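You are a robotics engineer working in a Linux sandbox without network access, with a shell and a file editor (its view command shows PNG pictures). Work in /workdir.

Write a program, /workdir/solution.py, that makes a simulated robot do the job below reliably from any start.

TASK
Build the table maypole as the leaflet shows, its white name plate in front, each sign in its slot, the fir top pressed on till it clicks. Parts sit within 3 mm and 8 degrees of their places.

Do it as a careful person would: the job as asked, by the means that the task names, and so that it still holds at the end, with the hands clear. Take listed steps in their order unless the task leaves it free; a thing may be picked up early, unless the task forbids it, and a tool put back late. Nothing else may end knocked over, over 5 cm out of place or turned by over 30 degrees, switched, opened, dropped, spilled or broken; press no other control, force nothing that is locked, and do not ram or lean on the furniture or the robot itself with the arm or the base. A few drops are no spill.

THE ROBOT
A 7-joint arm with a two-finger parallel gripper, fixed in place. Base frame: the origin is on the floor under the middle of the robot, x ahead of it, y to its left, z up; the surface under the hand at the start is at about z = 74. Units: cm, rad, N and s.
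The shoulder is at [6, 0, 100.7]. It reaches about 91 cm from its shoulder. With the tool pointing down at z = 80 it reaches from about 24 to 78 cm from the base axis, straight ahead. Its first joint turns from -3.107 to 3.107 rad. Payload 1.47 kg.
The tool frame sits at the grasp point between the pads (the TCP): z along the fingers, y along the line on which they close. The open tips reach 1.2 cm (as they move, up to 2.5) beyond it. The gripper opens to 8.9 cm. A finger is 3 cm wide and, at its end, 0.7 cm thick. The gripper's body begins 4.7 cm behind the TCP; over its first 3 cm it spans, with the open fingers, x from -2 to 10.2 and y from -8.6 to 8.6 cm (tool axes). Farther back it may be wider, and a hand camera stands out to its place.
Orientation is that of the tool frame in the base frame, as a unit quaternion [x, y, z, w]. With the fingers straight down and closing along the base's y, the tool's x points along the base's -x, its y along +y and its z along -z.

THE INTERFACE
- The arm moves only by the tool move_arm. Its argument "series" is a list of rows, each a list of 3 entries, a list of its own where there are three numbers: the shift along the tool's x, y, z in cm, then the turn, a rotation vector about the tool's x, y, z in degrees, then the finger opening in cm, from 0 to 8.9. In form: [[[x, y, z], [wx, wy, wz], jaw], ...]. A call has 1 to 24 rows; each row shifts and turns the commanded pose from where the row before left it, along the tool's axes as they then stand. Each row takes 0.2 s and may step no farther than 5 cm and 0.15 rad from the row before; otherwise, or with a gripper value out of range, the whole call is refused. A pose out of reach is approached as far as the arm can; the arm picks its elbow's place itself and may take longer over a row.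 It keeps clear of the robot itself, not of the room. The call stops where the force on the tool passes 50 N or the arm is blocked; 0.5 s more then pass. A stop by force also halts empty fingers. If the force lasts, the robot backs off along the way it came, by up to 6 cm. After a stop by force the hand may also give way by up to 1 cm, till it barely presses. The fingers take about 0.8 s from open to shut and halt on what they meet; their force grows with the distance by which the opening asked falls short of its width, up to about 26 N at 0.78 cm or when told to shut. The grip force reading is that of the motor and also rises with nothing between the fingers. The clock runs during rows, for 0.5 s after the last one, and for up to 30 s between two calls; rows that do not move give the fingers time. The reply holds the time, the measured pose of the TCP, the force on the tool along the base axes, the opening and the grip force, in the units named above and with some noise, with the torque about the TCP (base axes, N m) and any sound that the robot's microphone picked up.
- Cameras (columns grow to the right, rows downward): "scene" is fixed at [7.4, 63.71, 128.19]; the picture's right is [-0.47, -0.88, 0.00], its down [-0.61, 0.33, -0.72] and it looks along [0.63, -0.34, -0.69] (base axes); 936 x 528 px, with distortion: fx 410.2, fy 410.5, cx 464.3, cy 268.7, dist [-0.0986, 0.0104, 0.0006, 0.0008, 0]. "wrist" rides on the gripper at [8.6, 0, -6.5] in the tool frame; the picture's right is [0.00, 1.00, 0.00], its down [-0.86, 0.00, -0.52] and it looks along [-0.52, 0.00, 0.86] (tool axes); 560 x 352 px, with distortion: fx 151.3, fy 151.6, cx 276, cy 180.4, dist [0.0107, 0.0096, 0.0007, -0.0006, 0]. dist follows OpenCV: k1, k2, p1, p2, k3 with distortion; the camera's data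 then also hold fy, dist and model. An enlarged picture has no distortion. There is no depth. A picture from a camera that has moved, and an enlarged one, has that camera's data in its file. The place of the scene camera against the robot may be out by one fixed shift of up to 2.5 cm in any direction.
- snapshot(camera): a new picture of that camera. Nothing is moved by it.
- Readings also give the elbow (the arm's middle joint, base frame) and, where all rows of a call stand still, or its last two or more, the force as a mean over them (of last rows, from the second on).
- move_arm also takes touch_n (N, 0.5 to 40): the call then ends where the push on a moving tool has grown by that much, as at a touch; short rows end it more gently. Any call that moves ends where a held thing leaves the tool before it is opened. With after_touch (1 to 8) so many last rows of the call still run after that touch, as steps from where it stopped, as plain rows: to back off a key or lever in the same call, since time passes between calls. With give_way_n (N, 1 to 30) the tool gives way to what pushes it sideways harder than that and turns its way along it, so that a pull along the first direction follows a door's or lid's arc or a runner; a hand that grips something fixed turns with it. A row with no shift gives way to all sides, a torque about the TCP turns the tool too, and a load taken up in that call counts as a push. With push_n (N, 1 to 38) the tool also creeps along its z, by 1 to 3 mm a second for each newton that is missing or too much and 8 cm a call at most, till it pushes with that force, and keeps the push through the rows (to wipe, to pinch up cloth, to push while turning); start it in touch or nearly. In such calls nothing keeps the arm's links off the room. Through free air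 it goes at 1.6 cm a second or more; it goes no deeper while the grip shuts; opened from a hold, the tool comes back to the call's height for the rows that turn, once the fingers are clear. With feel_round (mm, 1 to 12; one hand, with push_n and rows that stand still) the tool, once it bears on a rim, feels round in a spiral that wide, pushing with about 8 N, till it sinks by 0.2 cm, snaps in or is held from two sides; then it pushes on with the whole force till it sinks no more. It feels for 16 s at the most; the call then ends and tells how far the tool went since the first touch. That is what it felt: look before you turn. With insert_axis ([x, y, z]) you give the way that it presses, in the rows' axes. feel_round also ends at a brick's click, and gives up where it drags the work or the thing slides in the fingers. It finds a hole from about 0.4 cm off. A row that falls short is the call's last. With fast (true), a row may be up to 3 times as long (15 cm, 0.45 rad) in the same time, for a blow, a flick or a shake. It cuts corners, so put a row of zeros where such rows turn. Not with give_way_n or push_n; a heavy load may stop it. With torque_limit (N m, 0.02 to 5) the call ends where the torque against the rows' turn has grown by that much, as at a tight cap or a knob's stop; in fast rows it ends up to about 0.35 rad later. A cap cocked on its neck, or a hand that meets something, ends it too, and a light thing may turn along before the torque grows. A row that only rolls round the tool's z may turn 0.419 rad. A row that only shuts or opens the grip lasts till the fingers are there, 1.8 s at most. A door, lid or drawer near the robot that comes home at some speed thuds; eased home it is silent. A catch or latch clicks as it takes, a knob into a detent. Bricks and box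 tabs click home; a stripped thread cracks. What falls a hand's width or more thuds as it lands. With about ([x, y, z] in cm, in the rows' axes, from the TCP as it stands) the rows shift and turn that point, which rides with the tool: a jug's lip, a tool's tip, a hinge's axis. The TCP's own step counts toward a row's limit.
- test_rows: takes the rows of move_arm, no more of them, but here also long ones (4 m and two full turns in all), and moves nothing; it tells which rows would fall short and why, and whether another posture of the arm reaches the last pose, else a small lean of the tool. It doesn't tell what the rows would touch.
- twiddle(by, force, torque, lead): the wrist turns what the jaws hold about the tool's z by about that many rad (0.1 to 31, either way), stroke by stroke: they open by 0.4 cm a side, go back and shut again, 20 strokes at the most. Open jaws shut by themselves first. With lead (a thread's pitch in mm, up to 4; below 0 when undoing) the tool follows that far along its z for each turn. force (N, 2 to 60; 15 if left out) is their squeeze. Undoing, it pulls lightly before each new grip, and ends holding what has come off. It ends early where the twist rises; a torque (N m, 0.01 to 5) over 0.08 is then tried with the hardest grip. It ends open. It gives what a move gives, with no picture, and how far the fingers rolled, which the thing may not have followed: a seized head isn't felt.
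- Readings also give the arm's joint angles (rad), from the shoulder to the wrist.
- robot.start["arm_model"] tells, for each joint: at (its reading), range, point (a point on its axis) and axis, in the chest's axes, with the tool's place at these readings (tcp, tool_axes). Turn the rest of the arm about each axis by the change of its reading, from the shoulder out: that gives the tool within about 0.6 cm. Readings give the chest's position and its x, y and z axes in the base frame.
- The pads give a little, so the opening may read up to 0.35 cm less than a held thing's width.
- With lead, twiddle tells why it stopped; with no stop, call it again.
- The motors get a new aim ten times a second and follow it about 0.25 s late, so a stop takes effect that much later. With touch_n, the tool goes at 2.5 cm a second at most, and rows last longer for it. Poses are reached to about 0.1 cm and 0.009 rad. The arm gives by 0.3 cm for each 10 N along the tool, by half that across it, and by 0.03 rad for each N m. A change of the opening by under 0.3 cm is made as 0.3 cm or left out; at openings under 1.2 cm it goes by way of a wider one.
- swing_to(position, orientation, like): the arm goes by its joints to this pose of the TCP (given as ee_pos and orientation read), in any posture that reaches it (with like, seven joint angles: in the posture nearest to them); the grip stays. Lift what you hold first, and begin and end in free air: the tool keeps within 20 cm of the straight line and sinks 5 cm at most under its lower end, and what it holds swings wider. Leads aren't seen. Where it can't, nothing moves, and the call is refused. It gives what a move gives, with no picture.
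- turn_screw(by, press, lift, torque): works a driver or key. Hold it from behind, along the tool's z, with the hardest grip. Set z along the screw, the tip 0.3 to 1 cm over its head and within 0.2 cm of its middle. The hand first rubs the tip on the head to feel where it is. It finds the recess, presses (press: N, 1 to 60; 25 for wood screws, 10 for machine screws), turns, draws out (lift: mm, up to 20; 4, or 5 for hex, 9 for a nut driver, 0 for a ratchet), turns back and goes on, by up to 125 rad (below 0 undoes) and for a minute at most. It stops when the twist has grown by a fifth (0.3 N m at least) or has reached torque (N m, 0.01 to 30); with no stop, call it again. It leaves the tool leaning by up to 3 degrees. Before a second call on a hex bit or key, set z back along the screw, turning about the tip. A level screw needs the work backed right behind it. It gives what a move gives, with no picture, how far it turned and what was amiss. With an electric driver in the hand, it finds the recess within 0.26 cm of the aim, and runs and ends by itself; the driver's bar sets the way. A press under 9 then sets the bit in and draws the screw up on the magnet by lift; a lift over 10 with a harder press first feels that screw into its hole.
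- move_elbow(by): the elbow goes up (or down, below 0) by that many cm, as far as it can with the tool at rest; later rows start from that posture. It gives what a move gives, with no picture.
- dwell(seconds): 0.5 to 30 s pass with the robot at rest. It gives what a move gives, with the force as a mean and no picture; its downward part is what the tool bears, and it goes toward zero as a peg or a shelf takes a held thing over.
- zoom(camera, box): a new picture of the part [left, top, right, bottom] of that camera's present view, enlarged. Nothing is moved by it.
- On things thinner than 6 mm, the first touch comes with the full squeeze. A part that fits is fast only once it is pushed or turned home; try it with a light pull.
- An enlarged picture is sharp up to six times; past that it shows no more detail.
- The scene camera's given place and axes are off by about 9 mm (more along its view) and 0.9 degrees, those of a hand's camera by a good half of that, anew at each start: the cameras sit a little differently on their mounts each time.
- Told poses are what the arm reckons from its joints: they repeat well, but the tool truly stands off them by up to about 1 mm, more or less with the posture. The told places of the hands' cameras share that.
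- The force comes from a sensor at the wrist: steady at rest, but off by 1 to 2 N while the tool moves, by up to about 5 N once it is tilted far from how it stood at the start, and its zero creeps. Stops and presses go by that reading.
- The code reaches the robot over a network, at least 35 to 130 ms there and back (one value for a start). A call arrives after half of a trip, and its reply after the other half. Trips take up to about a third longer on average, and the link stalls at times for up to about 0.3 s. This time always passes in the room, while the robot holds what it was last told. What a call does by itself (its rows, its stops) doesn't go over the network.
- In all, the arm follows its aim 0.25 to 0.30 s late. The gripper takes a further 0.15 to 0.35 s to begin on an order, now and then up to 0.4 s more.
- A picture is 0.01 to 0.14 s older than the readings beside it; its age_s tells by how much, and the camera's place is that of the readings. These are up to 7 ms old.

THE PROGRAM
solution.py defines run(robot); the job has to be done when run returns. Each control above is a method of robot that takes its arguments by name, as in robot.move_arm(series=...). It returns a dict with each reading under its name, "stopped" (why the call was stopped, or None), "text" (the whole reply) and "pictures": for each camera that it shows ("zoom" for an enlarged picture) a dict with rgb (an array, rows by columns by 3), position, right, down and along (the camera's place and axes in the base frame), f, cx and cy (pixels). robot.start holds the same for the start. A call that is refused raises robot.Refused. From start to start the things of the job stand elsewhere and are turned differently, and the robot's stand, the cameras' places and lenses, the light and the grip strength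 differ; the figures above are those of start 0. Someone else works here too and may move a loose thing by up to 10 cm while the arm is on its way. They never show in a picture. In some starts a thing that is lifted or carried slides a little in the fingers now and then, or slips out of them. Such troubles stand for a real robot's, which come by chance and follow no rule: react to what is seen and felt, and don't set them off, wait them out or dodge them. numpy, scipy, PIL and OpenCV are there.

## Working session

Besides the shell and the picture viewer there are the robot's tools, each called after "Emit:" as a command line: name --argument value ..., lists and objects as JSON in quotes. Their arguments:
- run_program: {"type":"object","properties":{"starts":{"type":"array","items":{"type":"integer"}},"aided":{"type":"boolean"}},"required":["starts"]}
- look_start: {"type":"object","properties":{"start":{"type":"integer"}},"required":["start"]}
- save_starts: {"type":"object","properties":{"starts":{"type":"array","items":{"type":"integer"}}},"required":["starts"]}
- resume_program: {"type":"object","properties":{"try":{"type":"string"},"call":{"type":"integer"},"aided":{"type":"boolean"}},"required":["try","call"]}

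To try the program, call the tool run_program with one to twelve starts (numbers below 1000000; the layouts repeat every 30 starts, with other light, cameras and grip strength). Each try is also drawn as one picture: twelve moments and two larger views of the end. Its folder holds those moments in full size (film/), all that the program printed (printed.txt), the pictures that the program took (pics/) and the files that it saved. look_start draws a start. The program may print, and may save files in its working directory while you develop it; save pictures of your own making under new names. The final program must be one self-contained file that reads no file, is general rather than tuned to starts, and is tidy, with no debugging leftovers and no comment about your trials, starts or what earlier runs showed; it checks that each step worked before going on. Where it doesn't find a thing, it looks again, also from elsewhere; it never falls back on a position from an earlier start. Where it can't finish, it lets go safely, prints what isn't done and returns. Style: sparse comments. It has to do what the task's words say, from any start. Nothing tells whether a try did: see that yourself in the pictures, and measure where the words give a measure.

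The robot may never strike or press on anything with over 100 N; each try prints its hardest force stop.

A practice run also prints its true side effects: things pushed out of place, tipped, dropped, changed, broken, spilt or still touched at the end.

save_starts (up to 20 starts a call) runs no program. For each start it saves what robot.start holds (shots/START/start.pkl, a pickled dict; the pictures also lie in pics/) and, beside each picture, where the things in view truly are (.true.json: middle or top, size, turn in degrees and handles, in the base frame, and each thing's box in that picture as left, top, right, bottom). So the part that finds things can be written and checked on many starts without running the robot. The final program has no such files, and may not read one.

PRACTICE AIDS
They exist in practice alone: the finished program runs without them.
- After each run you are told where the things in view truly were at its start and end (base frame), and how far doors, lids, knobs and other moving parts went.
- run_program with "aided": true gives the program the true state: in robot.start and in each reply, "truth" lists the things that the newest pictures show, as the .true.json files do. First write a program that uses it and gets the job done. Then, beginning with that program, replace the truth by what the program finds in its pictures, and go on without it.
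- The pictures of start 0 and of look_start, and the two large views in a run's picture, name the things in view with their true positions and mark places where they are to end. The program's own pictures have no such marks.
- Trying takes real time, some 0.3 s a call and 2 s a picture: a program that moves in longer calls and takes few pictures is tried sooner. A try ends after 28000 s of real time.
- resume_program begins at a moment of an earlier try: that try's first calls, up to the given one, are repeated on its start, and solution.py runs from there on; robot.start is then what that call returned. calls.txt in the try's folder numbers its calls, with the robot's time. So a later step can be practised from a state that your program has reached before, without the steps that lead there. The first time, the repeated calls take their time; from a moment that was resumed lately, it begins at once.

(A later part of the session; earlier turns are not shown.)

```bash
cd /workdir; cat src/g_job.py
```

```text
# ---------------------------------------------------------------- keeping track of the things

class Bench:
    """Knows where the things are, and looks for them with the arm."""

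    def __init__(self, robot):
        self.arm = Arm(robot)
        self.eyes = Eyes(robot, self.arm)
        self.table = TABLE
        kinds = [FOOT, LEAFLET, HOLDER, *SIGNS, TIP, BOARD, SECTION, SECTION, LONG_ARM, SHORT_ARM, LARGE_WREATH,
                 SMALL_WREATH, FIR_TOP]
        self.things = [Thing(kind) for kind in kinds]
        self.foot, self.leaflet, self.holder = self.things[:3]
        self.built = [self.foot]
        self.held, self.in_hand = None, None

    def known(self, *but):
        return [(t.shape, t.pose) for t in self.things if t.pose is not None and t is not self.held and t not in but]

    def room(self, *but):
        load = apply(self.in_hand, self.held.shape.cloud) if self.held else None
        return Room(self.arm.chain, self.table, self.known(*but), self.arm.width, load)

    def go(self, H):
        self.arm.travel(H, self.room())

    def go_first(self, poses):
        """Goes to the first of the poses that the arm can get to; tells whether there was one."""
        room = self.room()
        for H in poses:
            q = self.arm.chain.solve(H)
            if q is not None and room.gap(q) > 1.5:
                try:
                    self.arm.travel(H, room)
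                    return True
                except NoWay:
                    pass
        return False

    def look_down(self, spot, height, radius):
        """A list with one view of the table round the spot, from as nearly above as the arm gets."""
        side = self.arm.chain.bearing(spot)
        poses = [hand_pose(spot, side, slant) @ shift(z=-height - extra) @ turn(y=0.15) @ shift(-8.6, 0, 6.5)
                 for extra in (0, 8) for slant in (0, 0.15, 0.3, -0.15, 0.45, -0.3, 0.6, 0.75)]
        return [self.eyes.shoot(spot, radius)] if self.go_first(poses) else []

    def overview(self, bearing):
        views = []
        for radius, height, tilt in ((38, 46, 0.5), (50, 42, 0.35)):
            p = self.arm.chain.shoulder * (1, 1, 0) + apply(turn(z=bearing), (radius, 0, self.table + height))
            H = hand_pose(p, bearing, tilt)
            self.arm.swing(H, self.arm.chain.solve(H))
            views.append(self.eyes.shoot(p, 100))
        return views

    def find_foot(self):
        """Finds the foot and the leaflet from high up."""
        arm = self.arm
        arm.line(shift(z=max(0.0, self.table + 38 - arm.hand[2, 3])) @ arm.hand)
        first = arm.chain.bearing(arm.hand[:3, 3])
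        for bearing in np.clip(first + np.array([0, 0.8, -0.8, 1.6, -1.6]), -1.8, 1.8):
            views = self.overview(bearing)
            centre = np.r_[arm.hand[:2, 3], self.table]
            found = sightings(FOOT, views, (), colour_spots(FOOT, views, (), centre, 70, 6))
            note('foot', [round(a, 2) for a, _ in found])  #DEV
            if found and found[0][0] > 0.55:
                foot = found[0][1]
                views += self.overview(arm.chain.bearing(foot[:3, 3]))
                foot = sightings(FOOT, views[2:], (), [np.r_[foot[:2, 3], self.table]])[0][1]
                score, leaflet = find_leaflet(views, foot)
                note('leaflet', score)  #DEV
                if score > 0.45:
                    self.foot.pose, self.leaflet.pose = foot, leaflet
                    return views[2:]
        raise Trouble('the foot and the leaflet are not to be seen')

    def calibrate(self, overviews):
        target = apply(self.foot.pose, (0, 0, 2.4))
        side, views = self.arm.chain.bearing(target), []
        for roll, tilt, back in ((0, 0.1, 24), (0, 0.45, 12), (0, -0.3, 12), (1.4, -0.4, 12), (1.7, 0.1, 10),
                                 (-1.4, -0.4, 12), (-1.7, 0.1, 10)):
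            if self.go_first(hand_pose(target, side + roll, share * tilt) @ shift(-5, 0, -back - extra)
                             for share, extra in ((1, 0), (0.6, 3), (0.3, 8), (0, 14))):
                views.append(self.eyes.shoot(target, 8.5))
        self.foot.pose = self.eyes.calibrate(overviews + views, FOOT.levelled(self.foot.pose))
        self.table = self.foot.pose[2, 3]
        self.leaflet.pose = fit_resting(LEAFLET, self.leaflet.pose, overviews, (), rise=0.5, reaches=(1.5, 1, 0.5))

    def survey(self, offset=0.0):
        """Views of the whole work area."""
        spots = [(-14, 16), (-40, 16), (-40, -5), (-14, -5), (14, -5), (40, -5), (40, 16), (14, 16)]
        return [view for x, y in spots
                for view in self.look_down(apply(self.foot.pose, (x + offset, y - offset / 2, 0)), 44, 21)]

    def find(self, thing, views, centre, reach):
        """Looks for the thing in the views, on the table within reach of the centre."""
        kind, known, found = thing.kind, self.known(thing), []
        if kind in SIGNS and self.holder.pose is not None:
            found = sightings(kind, views, known, (), [self.holder.pose @ slot for slot in HOLDER_SLOTS])
            found = [(score + 0.25, T) for score, T in found]
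        if not found or found[0][0] < 0.65:
            spots = colour_spots(kind, views, known, np.r_[centre[:2], self.table], reach, 6)
            found += sightings(kind, views, known, spots)
        score, T = max(found, key=lambda item: item[0], default=(0, None))
        if score > 0.4:
            backwards = kind is HOLDER and T[:3, 0] @ self.foot.pose[:3, 0] < 0
            thing.pose = T @ turn(z=HALF * backwards)
        report('find', thing, score)  #DEV

    def take_stock(self):
        self.calibrate(self.find_foot())
        views = []
        for offset in (0, 8):
            if any(thing.pose is None for thing in self.things):
                views += self.survey(offset)
                for thing in self.things:
                    if thing.pose is None:
                        self.find(thing, views, self.foot.middle, 62)

    def close_views(self, thing):
        views, others = [], self.known(thing)
        for _ in range(2):
            beside = views[0].camera[:3, 3] if views else None
            poses = viewpoints(self.room(), self.arm.aim, thing.shape, thing.pose, others, beside)
            if self.go_first(itertools.islice(poses, 6)):
                views.append(self.eyes.shoot(thing.middle, thing.shape.radius + 2))
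        return views

    def inspect(self, thing):
        """Measures a loose thing from two sides; tells whether it is there."""
        kind, others = thing.kind, self.known(thing)
        views = self.close_views(thing)
        starts = [thing.pose]
        if kind in (SECTION, TIP):
            starts += [thing.pose @ turn(z=k * FULL / 5) for k in range(1, 5)]
        fits = [fit_resting(kind, T, views, others, tilt=0.1, rise=0.5) for T in starts]
        score, T = max(((agreement(kind.shape, T, views, others), T) for T in fits), key=lambda item: item[0])
        if apart(kind.levelled(T), T)[1] < 0.05:
            T = fit_resting(kind, kind.levelled(T), views, others, tilt=0.001, reaches=(0.12, 0.07, 0.05))
        thing.pose = T
        report('inspect', thing, score)  #DEV
        return score > 0.45

    def locate(self, thing):
        """Makes sure of a loose thing's place, and looks ever farther afield if it is not there."""
        for round_ in range(4):
            if thing.pose is not None:
                if self.inspect(thing):
                    return
                thing.lose()
            if round_ == 0 and thing.hint is not None:
                centre, reach = np.r_[thing.hint[:2], self.table], 20
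                across = apply(turn(z=self.arm.chain.bearing(centre)), [(4, 7, 0), (-6, 0, 0), (4, -7, 0)])
                views = [view for offset in across for view in self.look_down(centre + offset, 36, 19)]
            elif round_ < 3:
                centre, reach, views = self.foot.middle, 62, self.survey(8.0 * round_ - 12)
            else:
                break
            self.find(thing, views, centre, reach)
        raise Lost('the %s is nowhere to be seen' % thing.kind.name)


# ---------------------------------------------------------------- building

class Builder(Bench):
    def goal(self, step):
        """Where the step's part belongs, on the maypole as it stands."""
        T = self.built[step.on].pose @ step.seat
        if step.kind in SIGNS:
            return self.facing(self.built[step.on].pose, HALF) @ step.seat
        T = self.facing(T, QUARTER)
        return T @ turn(z=np.clip(wrap(heading(self.foot.pose[:3, 0]) - heading(T[:3, 0])), -0.035, 0.035))

    def facing(self, T, period):
        """The like pose that is turned as the foot is."""
        return T @ turn(z=period * np.round((heading(self.foot.pose[:3, 0]) - heading(T[:3, 0])) / period))

    def check_hold(self):
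        if abs(self.arm.width - self.hold.width) > 0.4:
            raise Trouble('the %s is not in the fingers as it should be' % self.held.kind.name)

    def take(self, part, grip):
        arm, kind, shape = self.arm, part.kind, part.shape
        rise = shift(z=headroom(shape, part.pose, part.pose @ grip.tool))
        arm.set_jaw(grip.opening)
        self.go(rise @ part.pose @ grip.tool)
        others, views, before = self.known(part), [], part.pose
        for _ in range(2):
            views.append(self.eyes.shoot(part.middle, min(shape.radius, 6) + 1))
            part.pose = refine(shape, part.pose, views, [0.1, 0.1, 0.02, 0.001, 0.001, 0.02], others,
                               (0.2, 0.12, 0.07, 0.05), before)
            score = agreement(shape, part.pose, views[-1:], others)
            report('take', part, score)  #DEV
            if score < 0.4:
                raise Trouble('the %s is no longer where it was' % kind.name)
            H = part.pose @ grip.tool
            arm.settle(H, 1.5 * UP)
            if apart(arm.hand, H)[0] > 0.4:
                raise Trouble('the fingers met something at the %s' % kind.name)
        arm.set_jaw(0)
        self.held, self.hold, self.in_hand = part, grip.hold, inv(arm.hand) @ part.pose
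        self.in_hand[1, 3] -= apply(self.in_hand, grip.hold.point)[1]
        self.check_hold()
        if not arm.line(shift(z=4) @ arm.aim, step=0.8, touch_n=15):
            raise Trouble('the %s does not lift' % kind.name)
        self.look_in_hand()

    def look_in_hand(self):
        """Measures how the part sits in the fingers."""
        self.check_hold()
        shape = self.held.shape
        view = self.eyes.shoot(apply(self.arm.hand @ self.in_hand, shape.middle), min(shape.radius, 7) + 1)
        T = view.hand @ self.in_hand
        frame = view.hand @ pose(apply(self.in_hand, self.hold.point))
        free = refine(shape, T, [view], [0.3, 0.1, 0.3, 0.01, 0.1, 0.1], frame=frame)  #DEV
        fit = refine(shape, T, [view], [0.02, 0.05, 0.01, 0.002, 0.005, 0.02], reaches=(0.15, 0.1, 0.06, 0.05), frame=frame)
        note('  in hand', delta(frame, T, fit), delta(frame, T, free), np.round([agreement(shape, P, [view]) for P in (T, fit, free)], 2))  #DEV
        self.in_hand = inv(view.hand) @ fit

    def let_go(self, opening, rise):
        arm, part = self.arm, self.held
        part.pose = arm.hand @ self.in_hand
        arm.set_jaw(opening)
        self.held = None
        arm.line(shift(z=rise) @ arm.aim, step=1.0)

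    def lay(self, T):
        """Puts the held part down at T."""
        arm, part = self.arm, self.held
        self.go(shift(z=4) @ T @ inv(self.in_hand))
        arm.line(shift(z=-4.6) @ arm.aim, step=0.3, touch_n=3)
        self.let_go(self.hold.width + 1.4, headroom(part.shape, T, arm.hand))

    def free_spots(self, part):
        """Free places on the table between the things, within easy reach."""
        cloud = self.room(part).cloud[:-1]
        spots = apply(self.foot.pose, grid(np.arange(-44, 45, 2), np.arange(-20, 31, 2), [0]))
        space = cKDTree(cloud[:, :2]).query(spots[:, :2])[0] - part.shape.radius
        inside = self.area.find_simplex((spots[:, None] + circle(3, 0, 6))[..., :2]).min(1) >= 0
        radius = np.linalg.norm((spots - self.arm.chain.shoulder)[:, :2], axis=1)
        cost = np.abs(radius - 50) / 4 - np.minimum(space, 9)
        chosen = []
        for k in np.argsort(cost):
            if inside[k] and space[k] > 1 and all(np.linalg.norm(spots[k] - spot) > 8 for spot in chosen):
                chosen.append(spots[k])
        return chosen[:5]

    def fetch(self, part, step):
        """Takes the part so that it can go on its seat; tells False if it had to be laid anew first."""
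        self.locate(part)
        room, goal = self.room(part), self.goal(step)
        grip = direct_grip(room, step, part.pose, goal)
        if grip:
            note('  grip', round(grip.cost, 2), grip.opening, 'tilt', round(np.degrees(np.arcsin(grip.tool[2, 0]))))  #DEV
            self.take(part, grip)
            return True
        usable = sorted(itertools.islice(picks(room, part.kind, part.pose, final=False), 24), key=lambda g: g.cost)
        for T in layings(part.kind, part.pose, self.free_spots(part)):
            grip = next((g for g in usable if can_lay(room, part.kind, T, g.tool, g.hold.width)), None)
            if grip and direct_grip(room, step, T, goal, 1):
                note('  relay', T[:3, 3], lean(T))  #DEV
                self.take(part, grip)
                self.lay(T)
                return False
        raise Trouble('the hand cannot get at the %s' % part.kind.name)

    def sight_seat(self, step, spin):
        """Measures, from both sides of the way down, the part that the held one goes on."""
        mate, views = self.built[step.on], []
        H = self.goal(step) @ spin @ inv(self.in_hand)
        mouth = apply(self.goal(step), step.depth * UP)
        for side in (1, -1):
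            if self.go_first(shift(z=step.depth + up) @ H @ shift(y=side * out) for out, up in ((4, 4), (2.5, 4), (3, 8))):
                views.append(self.eyes.shoot(mouth - UP, 6.5))
        others = self.known(mate)
        for view in views:
            view.load = self.held.shape, self.in_hand
        fit = refine(mate.shape, mate.pose, views, [0.15, 0.15, 0.03, 0.001, 0.003, 0.02], others)
        score = agreement(mate.shape, fit, views, others)
        note('  mate', delta(self.foot.pose, mate.pose, fit), round(score, 2))  #DEV
        if score < 0.4:
            raise Trouble('the %s is not where it was' % mate.kind.name)
        mate.pose = fit

    def insert(self, step):
        """Lowers the held part onto its seat, by touch."""
        arm, kind = self.arm, step.kind
        seat = seating(self.room(), step, self.goal(step), inv(self.in_hand), self.hold.width)
        if not seat:
            raise Trouble('the %s cannot be set in this grip' % kind.name)
        _, spin, opening = seat
        self.sight_seat(step, spin)
        goal = self.goal(step) @ spin
        self.go(shift(z=step.depth + 3) @ goal @ inv(self.in_hand))

        def height():
            return (inv(goal) @ arm.hand @ self.in_hand)[2, 3]
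        for k, offset in enumerate([(0, 0, 0)] * 3 + list(circle(0.12, 0, 6)) + list(circle(0.24, 0, 10))):
            if k % 3 == 0:
                self.look_in_hand()
            arm.settle(pose(offset) @ shift(z=step.depth + 0.3) @ goal @ inv(self.in_hand), self.in_hand[:3, 3])
            arm.line(shift(z=-1.0) @ arm.aim, step=0.12, touch_n=2.5)
            note('  peck', k, (inv(goal) @ arm.hand @ self.in_hand)[:3, 3] - step.depth * UP, arm.force)  #DEV
            if height() < step.depth - 0.45:
                break
            arm.line(shift(z=step.depth + 0.4 - height()) @ arm.aim)
        else:
            raise Trouble('the %s does not find its seat' % kind.name)
        for force in (4, 6, 9):
            if height() > 0.12 + 0.25 * (kind is FIR_TOP):
                arm.line(shift(z=-height() - 0.05) @ arm.aim, step=0.25, touch_n=force)
                note('  down', (inv(goal) @ arm.hand @ self.in_hand)[:3, 3], arm.force)  #DEV
        if kind is FIR_TOP:
            self.press()
        self.let_go(opening, headroom(kind.shape, goal, arm.hand))

    def press(self):
        """Presses straight down till it clicks."""
        arm, start = self.arm, self.arm.hand
        for _ in range(24):
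            arm.follow([shift(z=-0.15) @ arm.aim] * 3, slack=4)
            note('  press', arm.hand[:3, 3] - start[:3, 3], arm.force, arm.reply.get('heard'))  #DEV
            if arm.clicked or arm.force[2] > 42 or start[2, 3] - arm.hand[2, 3] > 0.9:
                break
        arm.follow([blend(arm.aim, arm.hand, t) for t in (0.3, 0.6, 1)])

    def verify(self, part, step):
        """Looks whether the part sits on its seat."""
        others, goal = self.known(part), self.goal(step)
        goal = goal @ turn(z=np.round(heading((inv(goal) @ part.pose)[:3, 0]) * part.kind.folds / FULL) * FULL / part.kind.folds)
        views = self.close_views(part)
        fits = [refine(part.shape, T, views, [0.2, 0.2, 0.2, 0.003, 0.003, 0.05], others) for T in (goal, part.pose)]
        score, part.pose = max(((agreement(part.shape, T, views, others), T) for T in fits), key=lambda item: item[0])
        distance, angle = apart(part.pose, goal)
        report('verify', part, score, delta(goal, goal, part.pose))  #DEV
        if score < 0.4 or distance > 0.25 or angle > 0.12:
            raise Trouble('the %s does not sit on its seat' % part.kind.name)

    def recover(self):
        """Gets the hand clear after a mishap."""
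        arm = self.arm
        if self.held and arm.width < 0.3:
            self.held.lose(arm.hand[:3, 3])
            self.held = None
        for _ in range(6):
            q = arm.posture()
            if q is not None and self.room().gap(q) > 2.4:
                break
            arm.line(shift(z=2.5) @ arm.aim, step=0.8, touch_n=15)

    def add(self, step):
        loose = [t for t in self.things if t.kind is step.kind and t not in self.built]
        part = max(loose, key=lambda t: 0 if t.pose is None else apply(t.pose, t.shape.corners)[:, 2].min())
        for _ in range(8):
            try:
                if self.held or self.fetch(part, step):
                    self.insert(step)
                    self.verify(part, step)
                    self.built.append(part)
                    return
            except Lost:
                raise
            except Trouble as trouble:
                print('Trying again:', trouble)
                self.recover()
        raise Trouble('the %s would not go on' % step.kind.name)

    def build(self):
        self.take_stock()
        self.area = Delaunay(np.vstack([apply(T, shape.corners)[:, :2] for shape, T in self.known()]))
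        for step in STEPS:
            note('STEP', step.kind.name)  #DEV
            self.add(step)


def run(robot):
    builder = Builder(robot)
    try:
        builder.build()
        print('The maypole is built.')
    except Trouble as trouble:
        print('Stopped:', trouble)
```

```bash
cd /workdir; cut -c1-190 runs/012_start1/printed.txt | grep -v '^ *$' | head -230
```

```text
[6 6s] foot [np.float64(0.82), np.float64(0.82), np.float64(0.82), np.float64(0.73), np.float64(0.26), np.float64(0.26), np.float64(0.26), np.float64(0.26)]
[10 11s] leaflet 0.8397586597419453
[24 32s] calib [-0.18 -0.06 -0.8 ] [-0.1  -0.1  -0.27] [33.95 35.37 73.95] 0.20437633630144517
[42 56s]   find sign holder 0.80 [47.    6.88 74.86] lean 1 yaw -51
[42 56s]   find red bell sign 0.83 [44.51  4.83 77.03] lean 1 yaw -51
[42 56s]   find yellow skep sign 0.88 [40.17 10.12 77.08] lean 1 yaw -53
[42 56s]   find blue stein sign 0.85 [49.51  8.82 77.05] lean 1 yaw -51
[42 56s]   find green fir sign 0.89 [48.81 -0.43 77.05] lean 1 yaw -51
[42 56s]   find black flower sign 0.79 [45.22 14.06 77.05] lean 1 yaw -52
[42 56s]   find white heart sign 1.08 [53.81  3.55 77.08] lean 1 yaw -50
[42 56s]   find pole tip 0.66 [27.83 58.39 81.69] lean 0 yaw -22
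[42 56s]   find peg board 0.86 [27.83 58.29 75.39] lean 0 yaw 130
[42 56s]   find pole section 0.70 [ 9.75 70.38 78.21] lean 0 yaw -35
[42 56s]   find pole section 0.68 [11.51 40.22 78.28] lean 1 yaw -109
[42 56s]   find long cross arm 0.84 [ 1.78 50.44 74.73] lean 0 yaw 153
[42 56s]   find short cross arm 0.87 [13.91 53.94 74.53] lean 0 yaw 172
[42 56s]   find large wreath 0.69 [46.95 27.85 75.46] lean 0 yaw 3
[42 56s]   find small wreath 0.70 [62.24 26.27 75.48] lean 0 yaw 1
[42 56s]   find fir top 0.78 [65.45 16.44 76.88] lean 0 yaw -2
[42 56s] STEP pole section
[47 94s]   inspect pole section 0.72 [11.53 40.23 78.35] lean 0 yaw -101 err [0.03 0.03 0.15] yaw -98.0 tilt 0
[47 94s]   grip 0.0 4.6 tilt 0
[50 99s]   take pole section 0.82 [11.6  40.28 78.34] lean 0 yaw -101 err [0.1  0.08 0.14] yaw -98.0 tilt 0
[53 104s]   take pole section 0.77 [11.59 40.27 78.31] lean 0 yaw -100 err [0.09 0.07 0.11] yaw -98.0 tilt 0
[57 108s]   in hand (-0.00 0.08 0.00|0.0 -0.0 -0.1) (-0.03 0.08 0.03|0.2 -0.0 -2.1) [0.53 0.76 0.78]
[61 112s]   mate (0.03 -0.00 0.02|-0.1 0.1 -0.0) 0.85
[63 113s]   in hand (0.00 -0.00 0.00|0.0 -0.0 0.1) (-0.03 0.01 0.02|0.3 0.0 -2.8) [0.71 0.71 0.73]
[68 120s]   peck 0 [ 0.    0.02 -0.71] [ 0.1  0.  -0.1]
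[69 122s]   down [0.01 0.03 0.09] [ 0.2 -0.3  2.3]
[75 128s]   verify pole section 0.64 [33.92 35.34 80.62] lean 0 yaw -134 err [ 0.02 -0.06  0.02] yaw -133.0 tilt 0 (0.04 -0.05 0.00|-0.1 0.1 0.7)
[75 128s] STEP long cross arm
[80 134s]   inspect long cross arm 0.88 [ 1.75 50.55 74.35] lean 0 yaw 153 err [-0.05  0.05 -0.25] yaw 153.0 tilt 0
[80 134s]   grip 0.32 4.4 tilt 0
[84 142s]   take long cross arm 0.78 [ 1.93 50.54 74.36] lean 0 yaw 153 err [ 0.13  0.04 -0.24] yaw 153.0 tilt 0
[91 149s]   take long cross arm 0.73 [ 1.91 50.55 74.38] lean 0 yaw 153 err [ 0.11  0.05 -0.22] yaw 153.0 tilt 0
[99 158s] !! move_arm stopped in row 6: the held thing left the tool; the commanded pose is now the measured one None [1.98, 50.55, 80.47] 0.0
Trying again: the long cross arm does not lift
[105 164s]   find long cross arm 0.95 [ 1.66 50.28 74.64] lean 0 yaw 153
[109 177s]   inspect long cross arm 0.87 [ 1.68 50.37 74.97] lean 0 yaw 153 err [0.08 0.17 0.37] yaw 153.0 tilt 0
[109 177s]   grip 0.32 4.4 tilt 0
[112 182s]   take long cross arm 0.87 [ 1.52 50.4  74.95] lean 0 yaw 153 err [-0.08  0.2   0.35] yaw 153.0 tilt 0
[119 190s]   take long cross arm 0.73 [ 1.53 50.39 74.93] lean 0 yaw 153 err [-0.07  0.19  0.33] yaw 153.0 tilt 0
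[126 198s]   in hand (0.00 0.06 0.01|0.0 0.6 -0.3) (-0.10 0.07 0.17|-0.0 -0.0 -0.2) [0.49 0.81 0.89]
[131 202s]   mate (-0.04 0.10 0.06|0.0 -0.1 -0.2) 0.79
[133 204s]   in hand (0.00 0.02 0.00|0.0 0.1 0.2) (-0.09 0.01 0.16|0.0 -0.6 0.1) [0.84 0.86 0.91]
[140 212s]   peck 0 [ 0.04  0.   -0.74] [ 0.   0.  -0.3]
[141 215s]   down [0.07 0.   0.21] [-0.4  0.3  0.3]
[142 216s]   down [ 0.05 -0.    0.21] [-1.1  0.8  3.4]
[143 217s]   down [ 0.05 -0.07  0.22] [-2.6 -0.9  9.4]
[149 225s]   verify long cross arm 0.85 [34.01 35.37 82.5 ] lean 0 yaw 135 err [0.01 0.07 0.  ] yaw 135.0 tilt 0 (-0.09 0.01 -0.02|0.0 0.1 0.0)
[149 225s] STEP yellow skep sign
[154 230s]   inspect yellow skep sign 0.85 [40.2  10.07 76.98] lean 0 yaw -51 err [ 0.1  -0.03 -0.02] yaw -51.0 tilt 0
[154 230s]   grip 0.06 5.8 tilt 0
[157 236s]   take yellow skep sign 0.88 [40.12  9.96 76.98] lean 0 yaw -51 err [ 0.02 -0.14 -0.02] yaw -51.0 tilt 0
[160 240s]   take yellow skep sign 0.87 [40.13  9.96 76.99] lean 0 yaw -51 err [ 0.03 -0.14 -0.01] yaw -51.0 tilt 0
[164 245s]   in hand (-0.02 0.08 -0.01|0.0 0.3 0.2) (0.02 0.09 -0.04|0.4 0.1 0.4) [0.67 0.87 0.87]
[170 252s]   mate (0.02 0.03 0.04|-0.1 0.1 0.1) 0.76
[172 253s]   in hand (0.00 0.00 -0.00|0.0 0.0 0.0) (0.04 0.01 -0.04|0.2 -0.3 0.2) [0.85 0.84 0.84]
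[178 260s]   peck 0 [-0.03  0.05 -0.54] [-0.4  0.4  0.8]
[179 262s]   down [0.04 0.02 0.29] [ 0.   0.4 -0.1]
[180 263s]   down [ 0.08 -0.03 -0.01] [0.  0.3 0. ]
[186 269s]   verify yellow skep sign 0.87 [30.86 38.7  84.62] lean 0 yaw -45 err [ 0.06 -0.    0.12] yaw -45.0 tilt 0 (-0.02 0.10 0.08|-0.2 -0.0 -0.4)
[186 269s] STEP white heart sign
[191 278s]   inspect white heart sign 0.77 [53.72  3.47 77.2 ] lean 0 yaw -51 err [ 0.12 -0.03  0.2 ] yaw -51.0 tilt 0
[191 278s]   grip 0.02 5.8 tilt 0
[194 281s]   take white heart sign 0.82 [53.74  3.52 77.17] lean 0 yaw -51 err [0.14 0.02 0.17] yaw -51.0 tilt 0
[197 285s]   take white heart sign 0.61 [53.73  3.51 77.14] lean 0 yaw -51 err [0.13 0.01 0.14] yaw -51.0 tilt 0
[201 290s]   in hand (-0.00 0.07 0.00|0.0 -0.3 -0.1) (-0.04 0.08 0.05|0.2 -0.1 0.1) [0.59 0.71 0.74]
[206 294s]   mate (-0.01 -0.08 -0.03|-0.0 -0.0 -1.2) 0.85
[210 298s]   in hand (-0.01 0.03 0.00|0.0 -0.2 -0.0) (-0.15 0.02 0.16|-0.1 0.4 -0.2) [0.64 0.68 0.72]
[215 304s]   peck 0 [-0.    0.07 -0.26] [0.2 0.2 0.9]
[221 311s]   peck 1 [ 0.04  0.02 -0.67] [0.  0.4 0. ]
[222 312s]   down [ 0.04  0.03 -0.  ] [-0.1  0.5  0.4]
[228 318s]   verify white heart sign 0.77 [37.2  32.08 84.69] lean 0 yaw -46 err [ 0.1  -0.02  0.19] yaw -47.0 tilt 0 (-0.05 0.03 0.18|-0.2 -0.0 -0.5)
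[228 318s] STEP blue stein sign
[233 323s]   inspect blue stein sign 0.78 [49.43  8.83 77.13] lean 0 yaw -51 err [0.03 0.03 0.13] yaw -51.0 tilt 0
[233 323s]   grip 0.24 3.0 tilt 0
[236 328s]   take blue stein sign 0.75 [49.39  8.74 77.13] lean 0 yaw -51 err [-0.01 -0.06  0.13] yaw -51.0 tilt 0
[240 333s]   take blue stein sign 0.81 [49.4   8.72 77.13] lean 0 yaw -51 err [-0.   -0.08  0.13] yaw -51.0 tilt 0
[249 342s]   in hand (0.00 0.06 0.00|-0.0 0.0 0.5) (-0.05 0.10 0.09|-0.3 0.1 -1.4) [0.35 0.66 0.68]
[256 351s]   mate (-0.12 0.01 0.02|-0.0 0.1 -0.0) 0.88
[259 353s]   in hand (-0.00 0.00 0.00|-0.0 -0.0 -0.2) (-0.00 -0.00 0.08|-0.5 -1.3 -0.7) [0.67 0.67 0.71]
[263 359s]   peck 0 [ 0.04 -0.01 -0.71] [0.  0.8 0.2]
[264 360s]   down [ 0.04  0.01 -0.05] [0.1 1.  0.1]
[271 366s]   verify blue stein sign 0.82 [27.65 41.95 84.6 ] lean 0 yaw -45 err [-0.05  0.05  0.2 ] yaw -45.0 tilt 1 (-0.07 0.04 0.05|0.3 -0.1 1.1)
[271 366s] STEP green fir sign
[276 373s]   inspect green fir sign 0.72 [48.68 -0.56 77.07] lean 0 yaw -50 err [-0.02 -0.06  0.07] yaw -51.0 tilt 0
[276 373s]   grip 0.15 3.0 tilt 0
[279 376s]   take green fir sign 0.83 [48.63 -0.56 77.07] lean 0 yaw -51 err [-0.07 -0.06  0.07] yaw -51.0 tilt 0
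[286 384s]   take green fir sign 0.85 [48.64 -0.56 77.08] lean 0 yaw -50 err [-0.06 -0.06  0.08] yaw -51.0 tilt 0
[293 391s]   in hand (0.01 0.06 0.00|0.0 0.1 0.6) (0.01 0.06 0.04|0.1 -0.0 0.8) [0.26 0.71 0.73]
[300 398s]   mate (-0.01 -0.02 0.07|0.1 -0.2 -0.0) 0.84
[303 400s]   in hand (0.01 -0.01 0.00|0.0 -0.0 -0.3) (0.05 -0.01 0.02|0.2 -1.2 -0.1) [0.71 0.72 0.73]
[305 404s]   peck 0 [-0.04 -0.03 -0.72] [0.3 0.8 0.2]
[306 405s]   down [-0.02 -0.04 -0.03] [0.2 0.9 0.2]
[312 411s]   verify green fir sign 0.85 [40.12 29.02 84.6 ] lean 0 yaw -46 err [0.02 0.02 0.1 ] yaw -46.0 tilt 0 (-0.06 0.05 -0.02|0.1 -0.2 0.3)
[312 411s] STEP pole section
[317 418s]   inspect pole section 0.82 [ 9.82 70.39 78.23] lean 0 yaw -19 err [ 0.02 -0.01  0.03] yaw -20.0 tilt 0
[317 418s]   grip 0.09 4.6 tilt 0
[322 426s]   take pole section 0.82 [ 9.87 70.39 78.24] lean 0 yaw -19 err [ 0.07 -0.01  0.04] yaw -20.0 tilt 0
[329 434s]   take pole section 0.81 [ 9.87 70.4  78.28] lean 0 yaw -20 err [ 0.07 -0.    0.08] yaw -20.0 tilt 0
[336 441s]   in hand (-0.04 0.08 -0.01|0.1 0.1 0.2) (-0.04 0.08 -0.02|0.1 0.1 -0.6) [0.48 0.78 0.78]
[342 449s]   mate (0.04 -0.05 0.03|0.0 -0.0 -0.9) 0.72
[345 451s]   in hand (-0.03 -0.01 -0.01|-0.0 -0.2 1.3) (-0.04 -0.01 0.00|-0.1 0.3 7.6) [0.61 0.71 0.77]
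[348 456s]   peck 0 [-0.04 -0.04 -0.18] [0.1 0.7 0.6]
[351 460s]   peck 1 [ 0.04  0.02 -0.2 ] [0.1 0.7 0.5]
[355 464s]   peck 2 [-0.04 -0.03 -0.2 ] [0.2 0.8 0.3]
[357 465s]   in hand (-0.02 -0.00 -0.01|-0.0 0.1 1.2) (0.01 0.00 -0.01|-0.2 0.3 5.7) [0.7  0.73 0.76]
[364 472s]   peck 3 [-0.1   0.09 -0.14] [0.1 0.5 0.4]
[369 477s]   peck 4 [-0.14 -0.06 -0.13] [0.1 0.8 0.4]
[375 484s]   peck 5 [-0.04 -0.09 -0.18] [0.5 0.7 0.7]
[377 484s]   in hand (-0.00 -0.00 -0.00|-0.0 0.1 1.0) (0.02 0.00 -0.00|-0.2 0.2 4.9) [0.73 0.74 0.76]
[382 490s]   peck 6 [ 0.02 -0.08 -0.16] [0.4 0.4 0.6]
[390 498s]   peck 7 [ 0.08  0.01 -0.2 ] [0.2 0.8 0.7]
[394 502s]   peck 8 [ 0.01  0.06 -0.16] [0.  0.5 0.4]
[396 503s]   in hand (0.00 -0.00 -0.00|-0.1 0.0 0.8) (0.02 0.00 -0.00|-0.2 -0.0 3.8) [0.73 0.73 0.75]
[403 510s]   peck 9 [-0.22  0.18 -0.04] [0.3 0.5 0.4]
[407 514s]   peck 10 [-0.29  0.03 -0.03] [0.5 0.3 0.2]
[414 521s]   peck 11 [-0.24 -0.08 -0.04] [0.4 0.3 0.1]
[416 522s]   in hand (0.00 -0.00 -0.00|-0.0 0.0 0.8) (0.02 0.00 0.00|-0.1 -0.0 3.0) [0.74 0.75 0.76]
[419 525s]   peck 12 [-0.11 -0.2  -0.03] [0.4 0.6 0.4]
[423 530s]   peck 13 [-0.01 -0.21 -0.02] [0.5 0.6 0.2]
[426 533s]   peck 14 [ 0.22 -0.25 -0.02] [0.5 0.4 0.3]
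[428 534s]   in hand (0.00 0.00 -0.00|-0.0 -0.0 0.7) (0.01 0.00 0.00|-0.1 -0.0 2.5) [0.75 0.76 0.77]
[435 541s]   peck 15 [ 0.14 -0.   -0.22] [0.7 0.6 0.1]
[438 545s]   peck 16 [ 0.18  0.05 -0.23] [0.7 0.7 0.4]
[442 550s]   peck 17 [ 0.1   0.18 -0.07] [ 0.6  0.7 -0.4]
[444 550s]   in hand (-0.00 0.00 -0.00|-0.0 0.2 0.7) (0.01 0.00 -0.00|-0.0 0.5 2.6) [0.75 0.76 0.76]
[446 553s]   peck 18 [ 0.03  0.2  -0.24] [ 0.5  0.7 -0.5]
Trying again: the pole section does not find its seat
[453 560s]   mate (0.01 0.01 -0.02|0.0 -0.0 -0.1) 0.68
[456 562s]   in hand (0.00 0.00 -0.00|-0.0 0.2 0.4) (0.00 0.00 0.00|-0.0 0.3 1.8) [0.75 0.76 0.76]
[463 570s]   peck 0 [ 0.07  0.03 -0.67] [ 0.5  0.7 -0.2]
[464 572s]   down [ 0.01  0.01 -0.02] [0.5 0.1 0.4]
[470 578s]   verify pole section 0.74 [33.97 35.38 87.36] lean 0 yaw -139 err [ 0.07 -0.02  0.06] yaw -141.0 tilt 0 (-0.03 -0.01 -0.04|-0.1 -0.0 -4.1)
[470 578s] STEP short cross arm
[475 583s]   inspect short cross arm 0.92 [13.87 53.94 74.57] lean 0 yaw 172 err [ 0.07  0.04 -0.03] yaw -8.0 tilt 0
[475 583s]   grip 0.38 4.4 tilt 0
[478 586s]   take short cross arm 0.88 [13.84 53.91 74.59] lean 0 yaw 172 err [ 0.04  0.01 -0.01] yaw -8.0 tilt 0
[485 594s]   take short cross arm 0.85 [13.85 53.9  74.61] lean 0 yaw 172 err [0.05 0.   0.01] yaw -8.0 tilt 0
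[494 603s]   in hand (0.01 0.07 -0.00|0.0 -0.3 -0.1) (0.04 0.07 -0.04|0.0 -0.2 -0.1) [0.49 0.86 0.87]
[500 611s]   mate (-0.04 0.08 0.06|0.0 -0.1 -1.0) 0.82
[502 612s]   in hand (0.01 -0.00 -0.01|-0.0 -0.2 0.0) (0.04 -0.00 -0.08|0.0 0.3 0.0) [0.86 0.87 0.89]
[506 618s]   peck 0 [-0.01  0.03 -0.71] [ 0.5  0.5 -0.5]
[507 620s]   down [-0.01  0.05 -0.01] [ 0.5  0.6 -0.5]
[513 626s]   verify short cross arm 0.81 [33.95 35.45 89.21] lean 0 yaw -48 err [0.05 0.05 0.01] yaw 132.0 tilt 0 (-0.01 -0.03 -0.05|-0.0 0.0 0.3)
[513 626s] STEP red bell sign
[518 631s]   inspect red bell sign 0.81 [44.43  4.78 77.03] lean 0 yaw -50 err [ 0.03 -0.02  0.03] yaw -51.0 tilt 0
[518 631s]   grip 0.02 5.8 tilt 0
[521 636s]   take red bell sign 0.90 [44.4   4.72 77.02] lean 0 yaw -51 err [-0.   -0.08  0.02] yaw -51.0 tilt 0
[528 643s]   take red bell sign 0.90 [44.4   4.71 77.01] lean 0 yaw -51 err [ 0.   -0.09  0.01] yaw -51.0 tilt 0
[537 652s]   in hand (-0.01 0.08 -0.00|0.0 0.1 -0.0) (-0.04 0.09 0.03|0.4 0.4 0.2) [0.66 0.86 0.89]
[544 660s]   mate (0.05 0.01 -0.02|-0.0 0.0 -0.1) 0.85
[547 662s]   in hand (-0.01 0.01 -0.00|0.0 0.2 0.4) (-0.00 0.02 -0.01|0.3 0.2 0.5) [0.83 0.85 0.85]
[553 669s]   peck 0 [-0.01  0.05 -0.68] [ 0.7  0.8 -0.1]
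[554 670s]   down [ 0.02  0.04 -0.05] [ 0.5  0.8 -0.2]
[561 677s]   verify red bell sign 0.82 [30.97 38.97 91.28] lean 0 yaw -47 err [0.07 0.07 0.08] yaw -48.0 tilt 0 (-0.06 0.14 0.08|-0.2 -0.0 0.3)
[561 677s] STEP black flower sign
[566 683s]   inspect black flower sign 0.74 [45.17 14.04 77.08] lean 0 yaw -51 err [0.07 0.04 0.08] yaw -51.0 tilt 0
[566 683s]   grip 0.01 5.8 tilt 0
[569 687s]   take black flower sign 0.80 [45.15 14.01 77.05] lean 0 yaw -51 err [0.05 0.01 0.05] yaw -51.0 tilt 0
[571 690s]   take black flower sign 0.87 [45.16 14.   77.03] lean 0 yaw -51 err [0.06 0.   0.03] yaw -51.0 tilt 0
[580 699s]   in hand (-0.03 0.08 -0.00|0.0 -0.1 0.0) (-0.06 0.09 0.03|0.4 0.3 0.2) [0.61 0.85 0.87]
[584 702s]   mate (0.03 -0.08 0.03|0.0 -0.0 -1.6) 0.82
[587 704s]   in hand (-0.00 0.01 0.00|0.0 -0.0 0.4) (0.01 0.02 -0.03|0.4 -0.0 1.0) [0.84 0.85 0.86]
[591 710s]   peck 0 [ 0.07 -0.02 -0.72] [ 0.7  0.9 -0.3]
[592 711s]   down [0.05 0.02 0.  ] [ 0.6  0.8 -0.5]
[598 717s]   verify black flower sign 0.66 [36.99 31.98 91.33] lean 0 yaw -48 err [-0.01  0.08  0.13] yaw -49.0 tilt 0 (-0.06 0.12 0.12|-0.1 0.0 1.1)
[598 717s] STEP pole tip
[604 724s]   inspect pole tip 0.64 [27.72 58.3  81.69] lean 0 yaw -49 err [-0.08  0.1   0.29] yaw -51.0 tilt 0
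[604 724s]   grip 0.0 3.4 tilt 0
[608 728s]   take pole tip 0.68 [27.88 58.27 81.69] lean 0 yaw -50 err [0.08 0.07 0.29] yaw -51.0 tilt 0
[615 736s]   take pole tip 0.69 [27.92 58.31 81.68] lean 0 yaw -49 err [0.12 0.11 0.28] yaw -51.0 tilt 0
[621 743s]   in hand (-0.01 0.04 -0.00|-0.0 -0.2 0.0) (0.03 0.06 -0.04|0.2 -0.5 -0.5) [0.7  0.76 0.77]
[626 748s]   mate (0.07 -0.05 -0.01|-0.0 0.0 -0.3) 0.67
[629 750s]   in hand (0.02 0.00 0.00|0.0 0.2 -0.4) (0.01 0.03 0.09|0.3 -0.1 -2.9) [0.7  0.77 0.8 ]
[633 756s]   peck 0 [-0.02  0.   -0.75] [ 0.4  0.7 -0.4]
[634 757s]   down [-0.01  0.11  0.25] [0.3 0.7 3.8]
[635 758s]   down [-0.03  0.13  0.25] [0.2 0.2 7.5]
[636 759s]   down [-0.06  0.27  0.24] [-0.2 -0.2 11.9]
[643 768s]   verify pole tip 0.71 [33.93 35.46 96.09] lean 0 yaw -48 err [0.03 0.06 0.09] yaw -49.0 tilt 0 (-0.12 0.01 -0.02|-0.1 0.0 0.3)
[643 768s] STEP large wreath
[648 773s]   inspect large wreath 0.74 [46.95 27.8  75.45] lean 0 yaw 3 err [-0.05  0.    0.05] yaw -87.0 tilt 0
[648 773s]   grip 0.65 4.2 tilt -7
[651 778s]   take large wreath 0.77 [46.97 27.76 75.45] lean 0 yaw 3 err [-0.03 -0.04  0.05] yaw -87.0 tilt 0
[658 786s]   take large wreath 0.71 [46.97 27.77 75.44] lean 0 yaw 3 err [-0.03 -0.03  0.04] yaw -87.0 tilt 0
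[667 794s]   in hand (-0.02 0.03 -0.00|-0.0 -0.0 -0.1) (-0.05 0.08 -0.03|-0.2 -0.3 -5.7) [0.43 0.46 0.71]
[672 800s]   mate (0.07 -0.02 -0.06|0.1 -0.1 0.4) 0.78
[674 801s]   in hand (-0.04 0.04 -0.01|-0.0 -0.1 -0.0) (-0.01 0.04 -0.05|-0.3 -0.1 -5.5) [0.48 0.62 0.71]
[677 806s]   peck 0 [-0.05  0.05 -0.68] [ 0.6  0.7 -0.3]
[679 813s]   down [-0.04 -0.01  0.07] [0.6 0.6 0.8]
[685 819s]   verify large wreath 0.70 [33.87 35.42 96.71] lean 0 yaw 50 err [0.07 0.02 0.01] yaw -40.0 tilt 0 (0.00 0.04 0.03|0.0 0.0 5.6)
[685 819s] STEP small wreath
[690 825s]   inspect small wreath 0.70 [62.36 26.22 75.39] lean 0 yaw 1 err [ 0.06  0.02 -0.01] yaw -89.0 tilt 0
[690 825s]   grip 0.0 4.2 tilt 0
[693 830s]   take small wreath 0.78 [62.33 26.17 75.4 ] lean 0 yaw 1 err [ 0.03 -0.03 -0.  ] yaw -89.0 tilt 0
[700 837s]   take small wreath 0.65 [62.34 26.17 75.42] lean 0 yaw 1 err [ 0.04 -0.03  0.02] yaw -89.0 tilt 0
[709 846s]   in hand (-0.04 0.04 -0.01|-0.0 -0.1 -0.1) (-0.03 0.08 -0.08|0.2 -0.0 7.5) [0.35 0.47 0.65]
[713 850s]   mate (0.01 0.03 0.01|-0.0 0.0 -0.1) 0.74
[715 851s]   in hand (-0.03 0.01 -0.01|0.0 0.0 0.0) (0.03 0.04 -0.10|0.4 0.1 7.5) [0.52 0.63 0.74]
[717 856s]   peck 0 [ 0.03  0.01 -0.7 ] [0.6 0.6 0. ]
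[718 859s]   down [ 0.07 -0.   -0.  ] [0.6 0.7 1.9]
[724 865s]   verify small wreath 0.63 [33.97 35.5  99.57] lean 0 yaw 38 err [0.07 0.   0.07] yaw -53.0 tilt 0 (0.09 0.06 0.07|-0.3 -0.1 -6.7)
[724 865s] STEP fir top
[729 872s]   inspect fir top 0.69 [65.48 16.35 76.97] lean 0 yaw 3 err [-0.02 -0.05  0.17] yaw -15.0 tilt 0
[729 872s]   grip 0.0 6.0 tilt 0
[732 877s]   take fir top 0.84 [65.49 16.35 76.96] lean 0 yaw 3 err [-0.01 -0.05  0.16] yaw -15.0 tilt 0
[735 882s]   take fir top 0.81 [65.49 16.34 76.95] lean 0 yaw 3 err [-0.01 -0.06  0.15] yaw -15.0 tilt 0
[740 888s]   in hand (-0.01 0.08 0.00|-0.0 -0.1 -0.1) (-0.03 0.08 0.01|-0.1 -0.2 -2.2) [0.47 0.79 0.77]
[744 893s]   mate (0.00 0.00 0.03|-0.0 0.0 -0.0) 0.65
[746 895s]   in hand (0.01 0.00 0.00|-0.0 0.1 -0.0) (0.01 0.01 -0.00|-0.2 0.1 -0.4) [0.81 0.81 0.81]
[753 903s]   peck 0 [-0.03  0.02 -0.74] [ 0.6  0.3 -0.1]
[754 904s]   down [0.05 0.05 0.16] [0.4 0.5 2.9]
[755 906s]   press [ 0.03  0.04 -0.01] [0.36 0.36 4.56] None
[756 907s]   press [0.06 0.05 0.02] [0.32 0.35 5.9 ] None
[757 908s]   press [0.06 0.04 0.01] [0.37 0.36 8.54] None
[758 909s]   press [0.08 0.04 0.  ] [0.42 0.4  9.95] None
[759 910s]   press [ 0.14  0.07 -0.06] [ 0.31  0.37 12.32] None
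[760 912s]   press [ 0.09  0.09 -0.07] [ 0.48  0.38 14.01] None
[761 913s]   press [ 0.16  0.18 -0.08] [ 0.52  0.32 15.13] None
[762 914s] !! move_arm None snap [34.09, 35.63, 103.81] 3.57
[762 914s]   press [ 0.16  0.13 -0.18] [ 0.51  0.29 16.75] snap
[769 923s]   verify fir top 0.68 [ 33.95  35.45 103.79] lean 1 yaw 29 err [ 0.05  0.05 -0.01] yaw 11.0 tilt 0 (0.06 0.07 -0.03|0.2 -0.9 -0.1)
The maypole is built.
[769 923s] cpu 93
```

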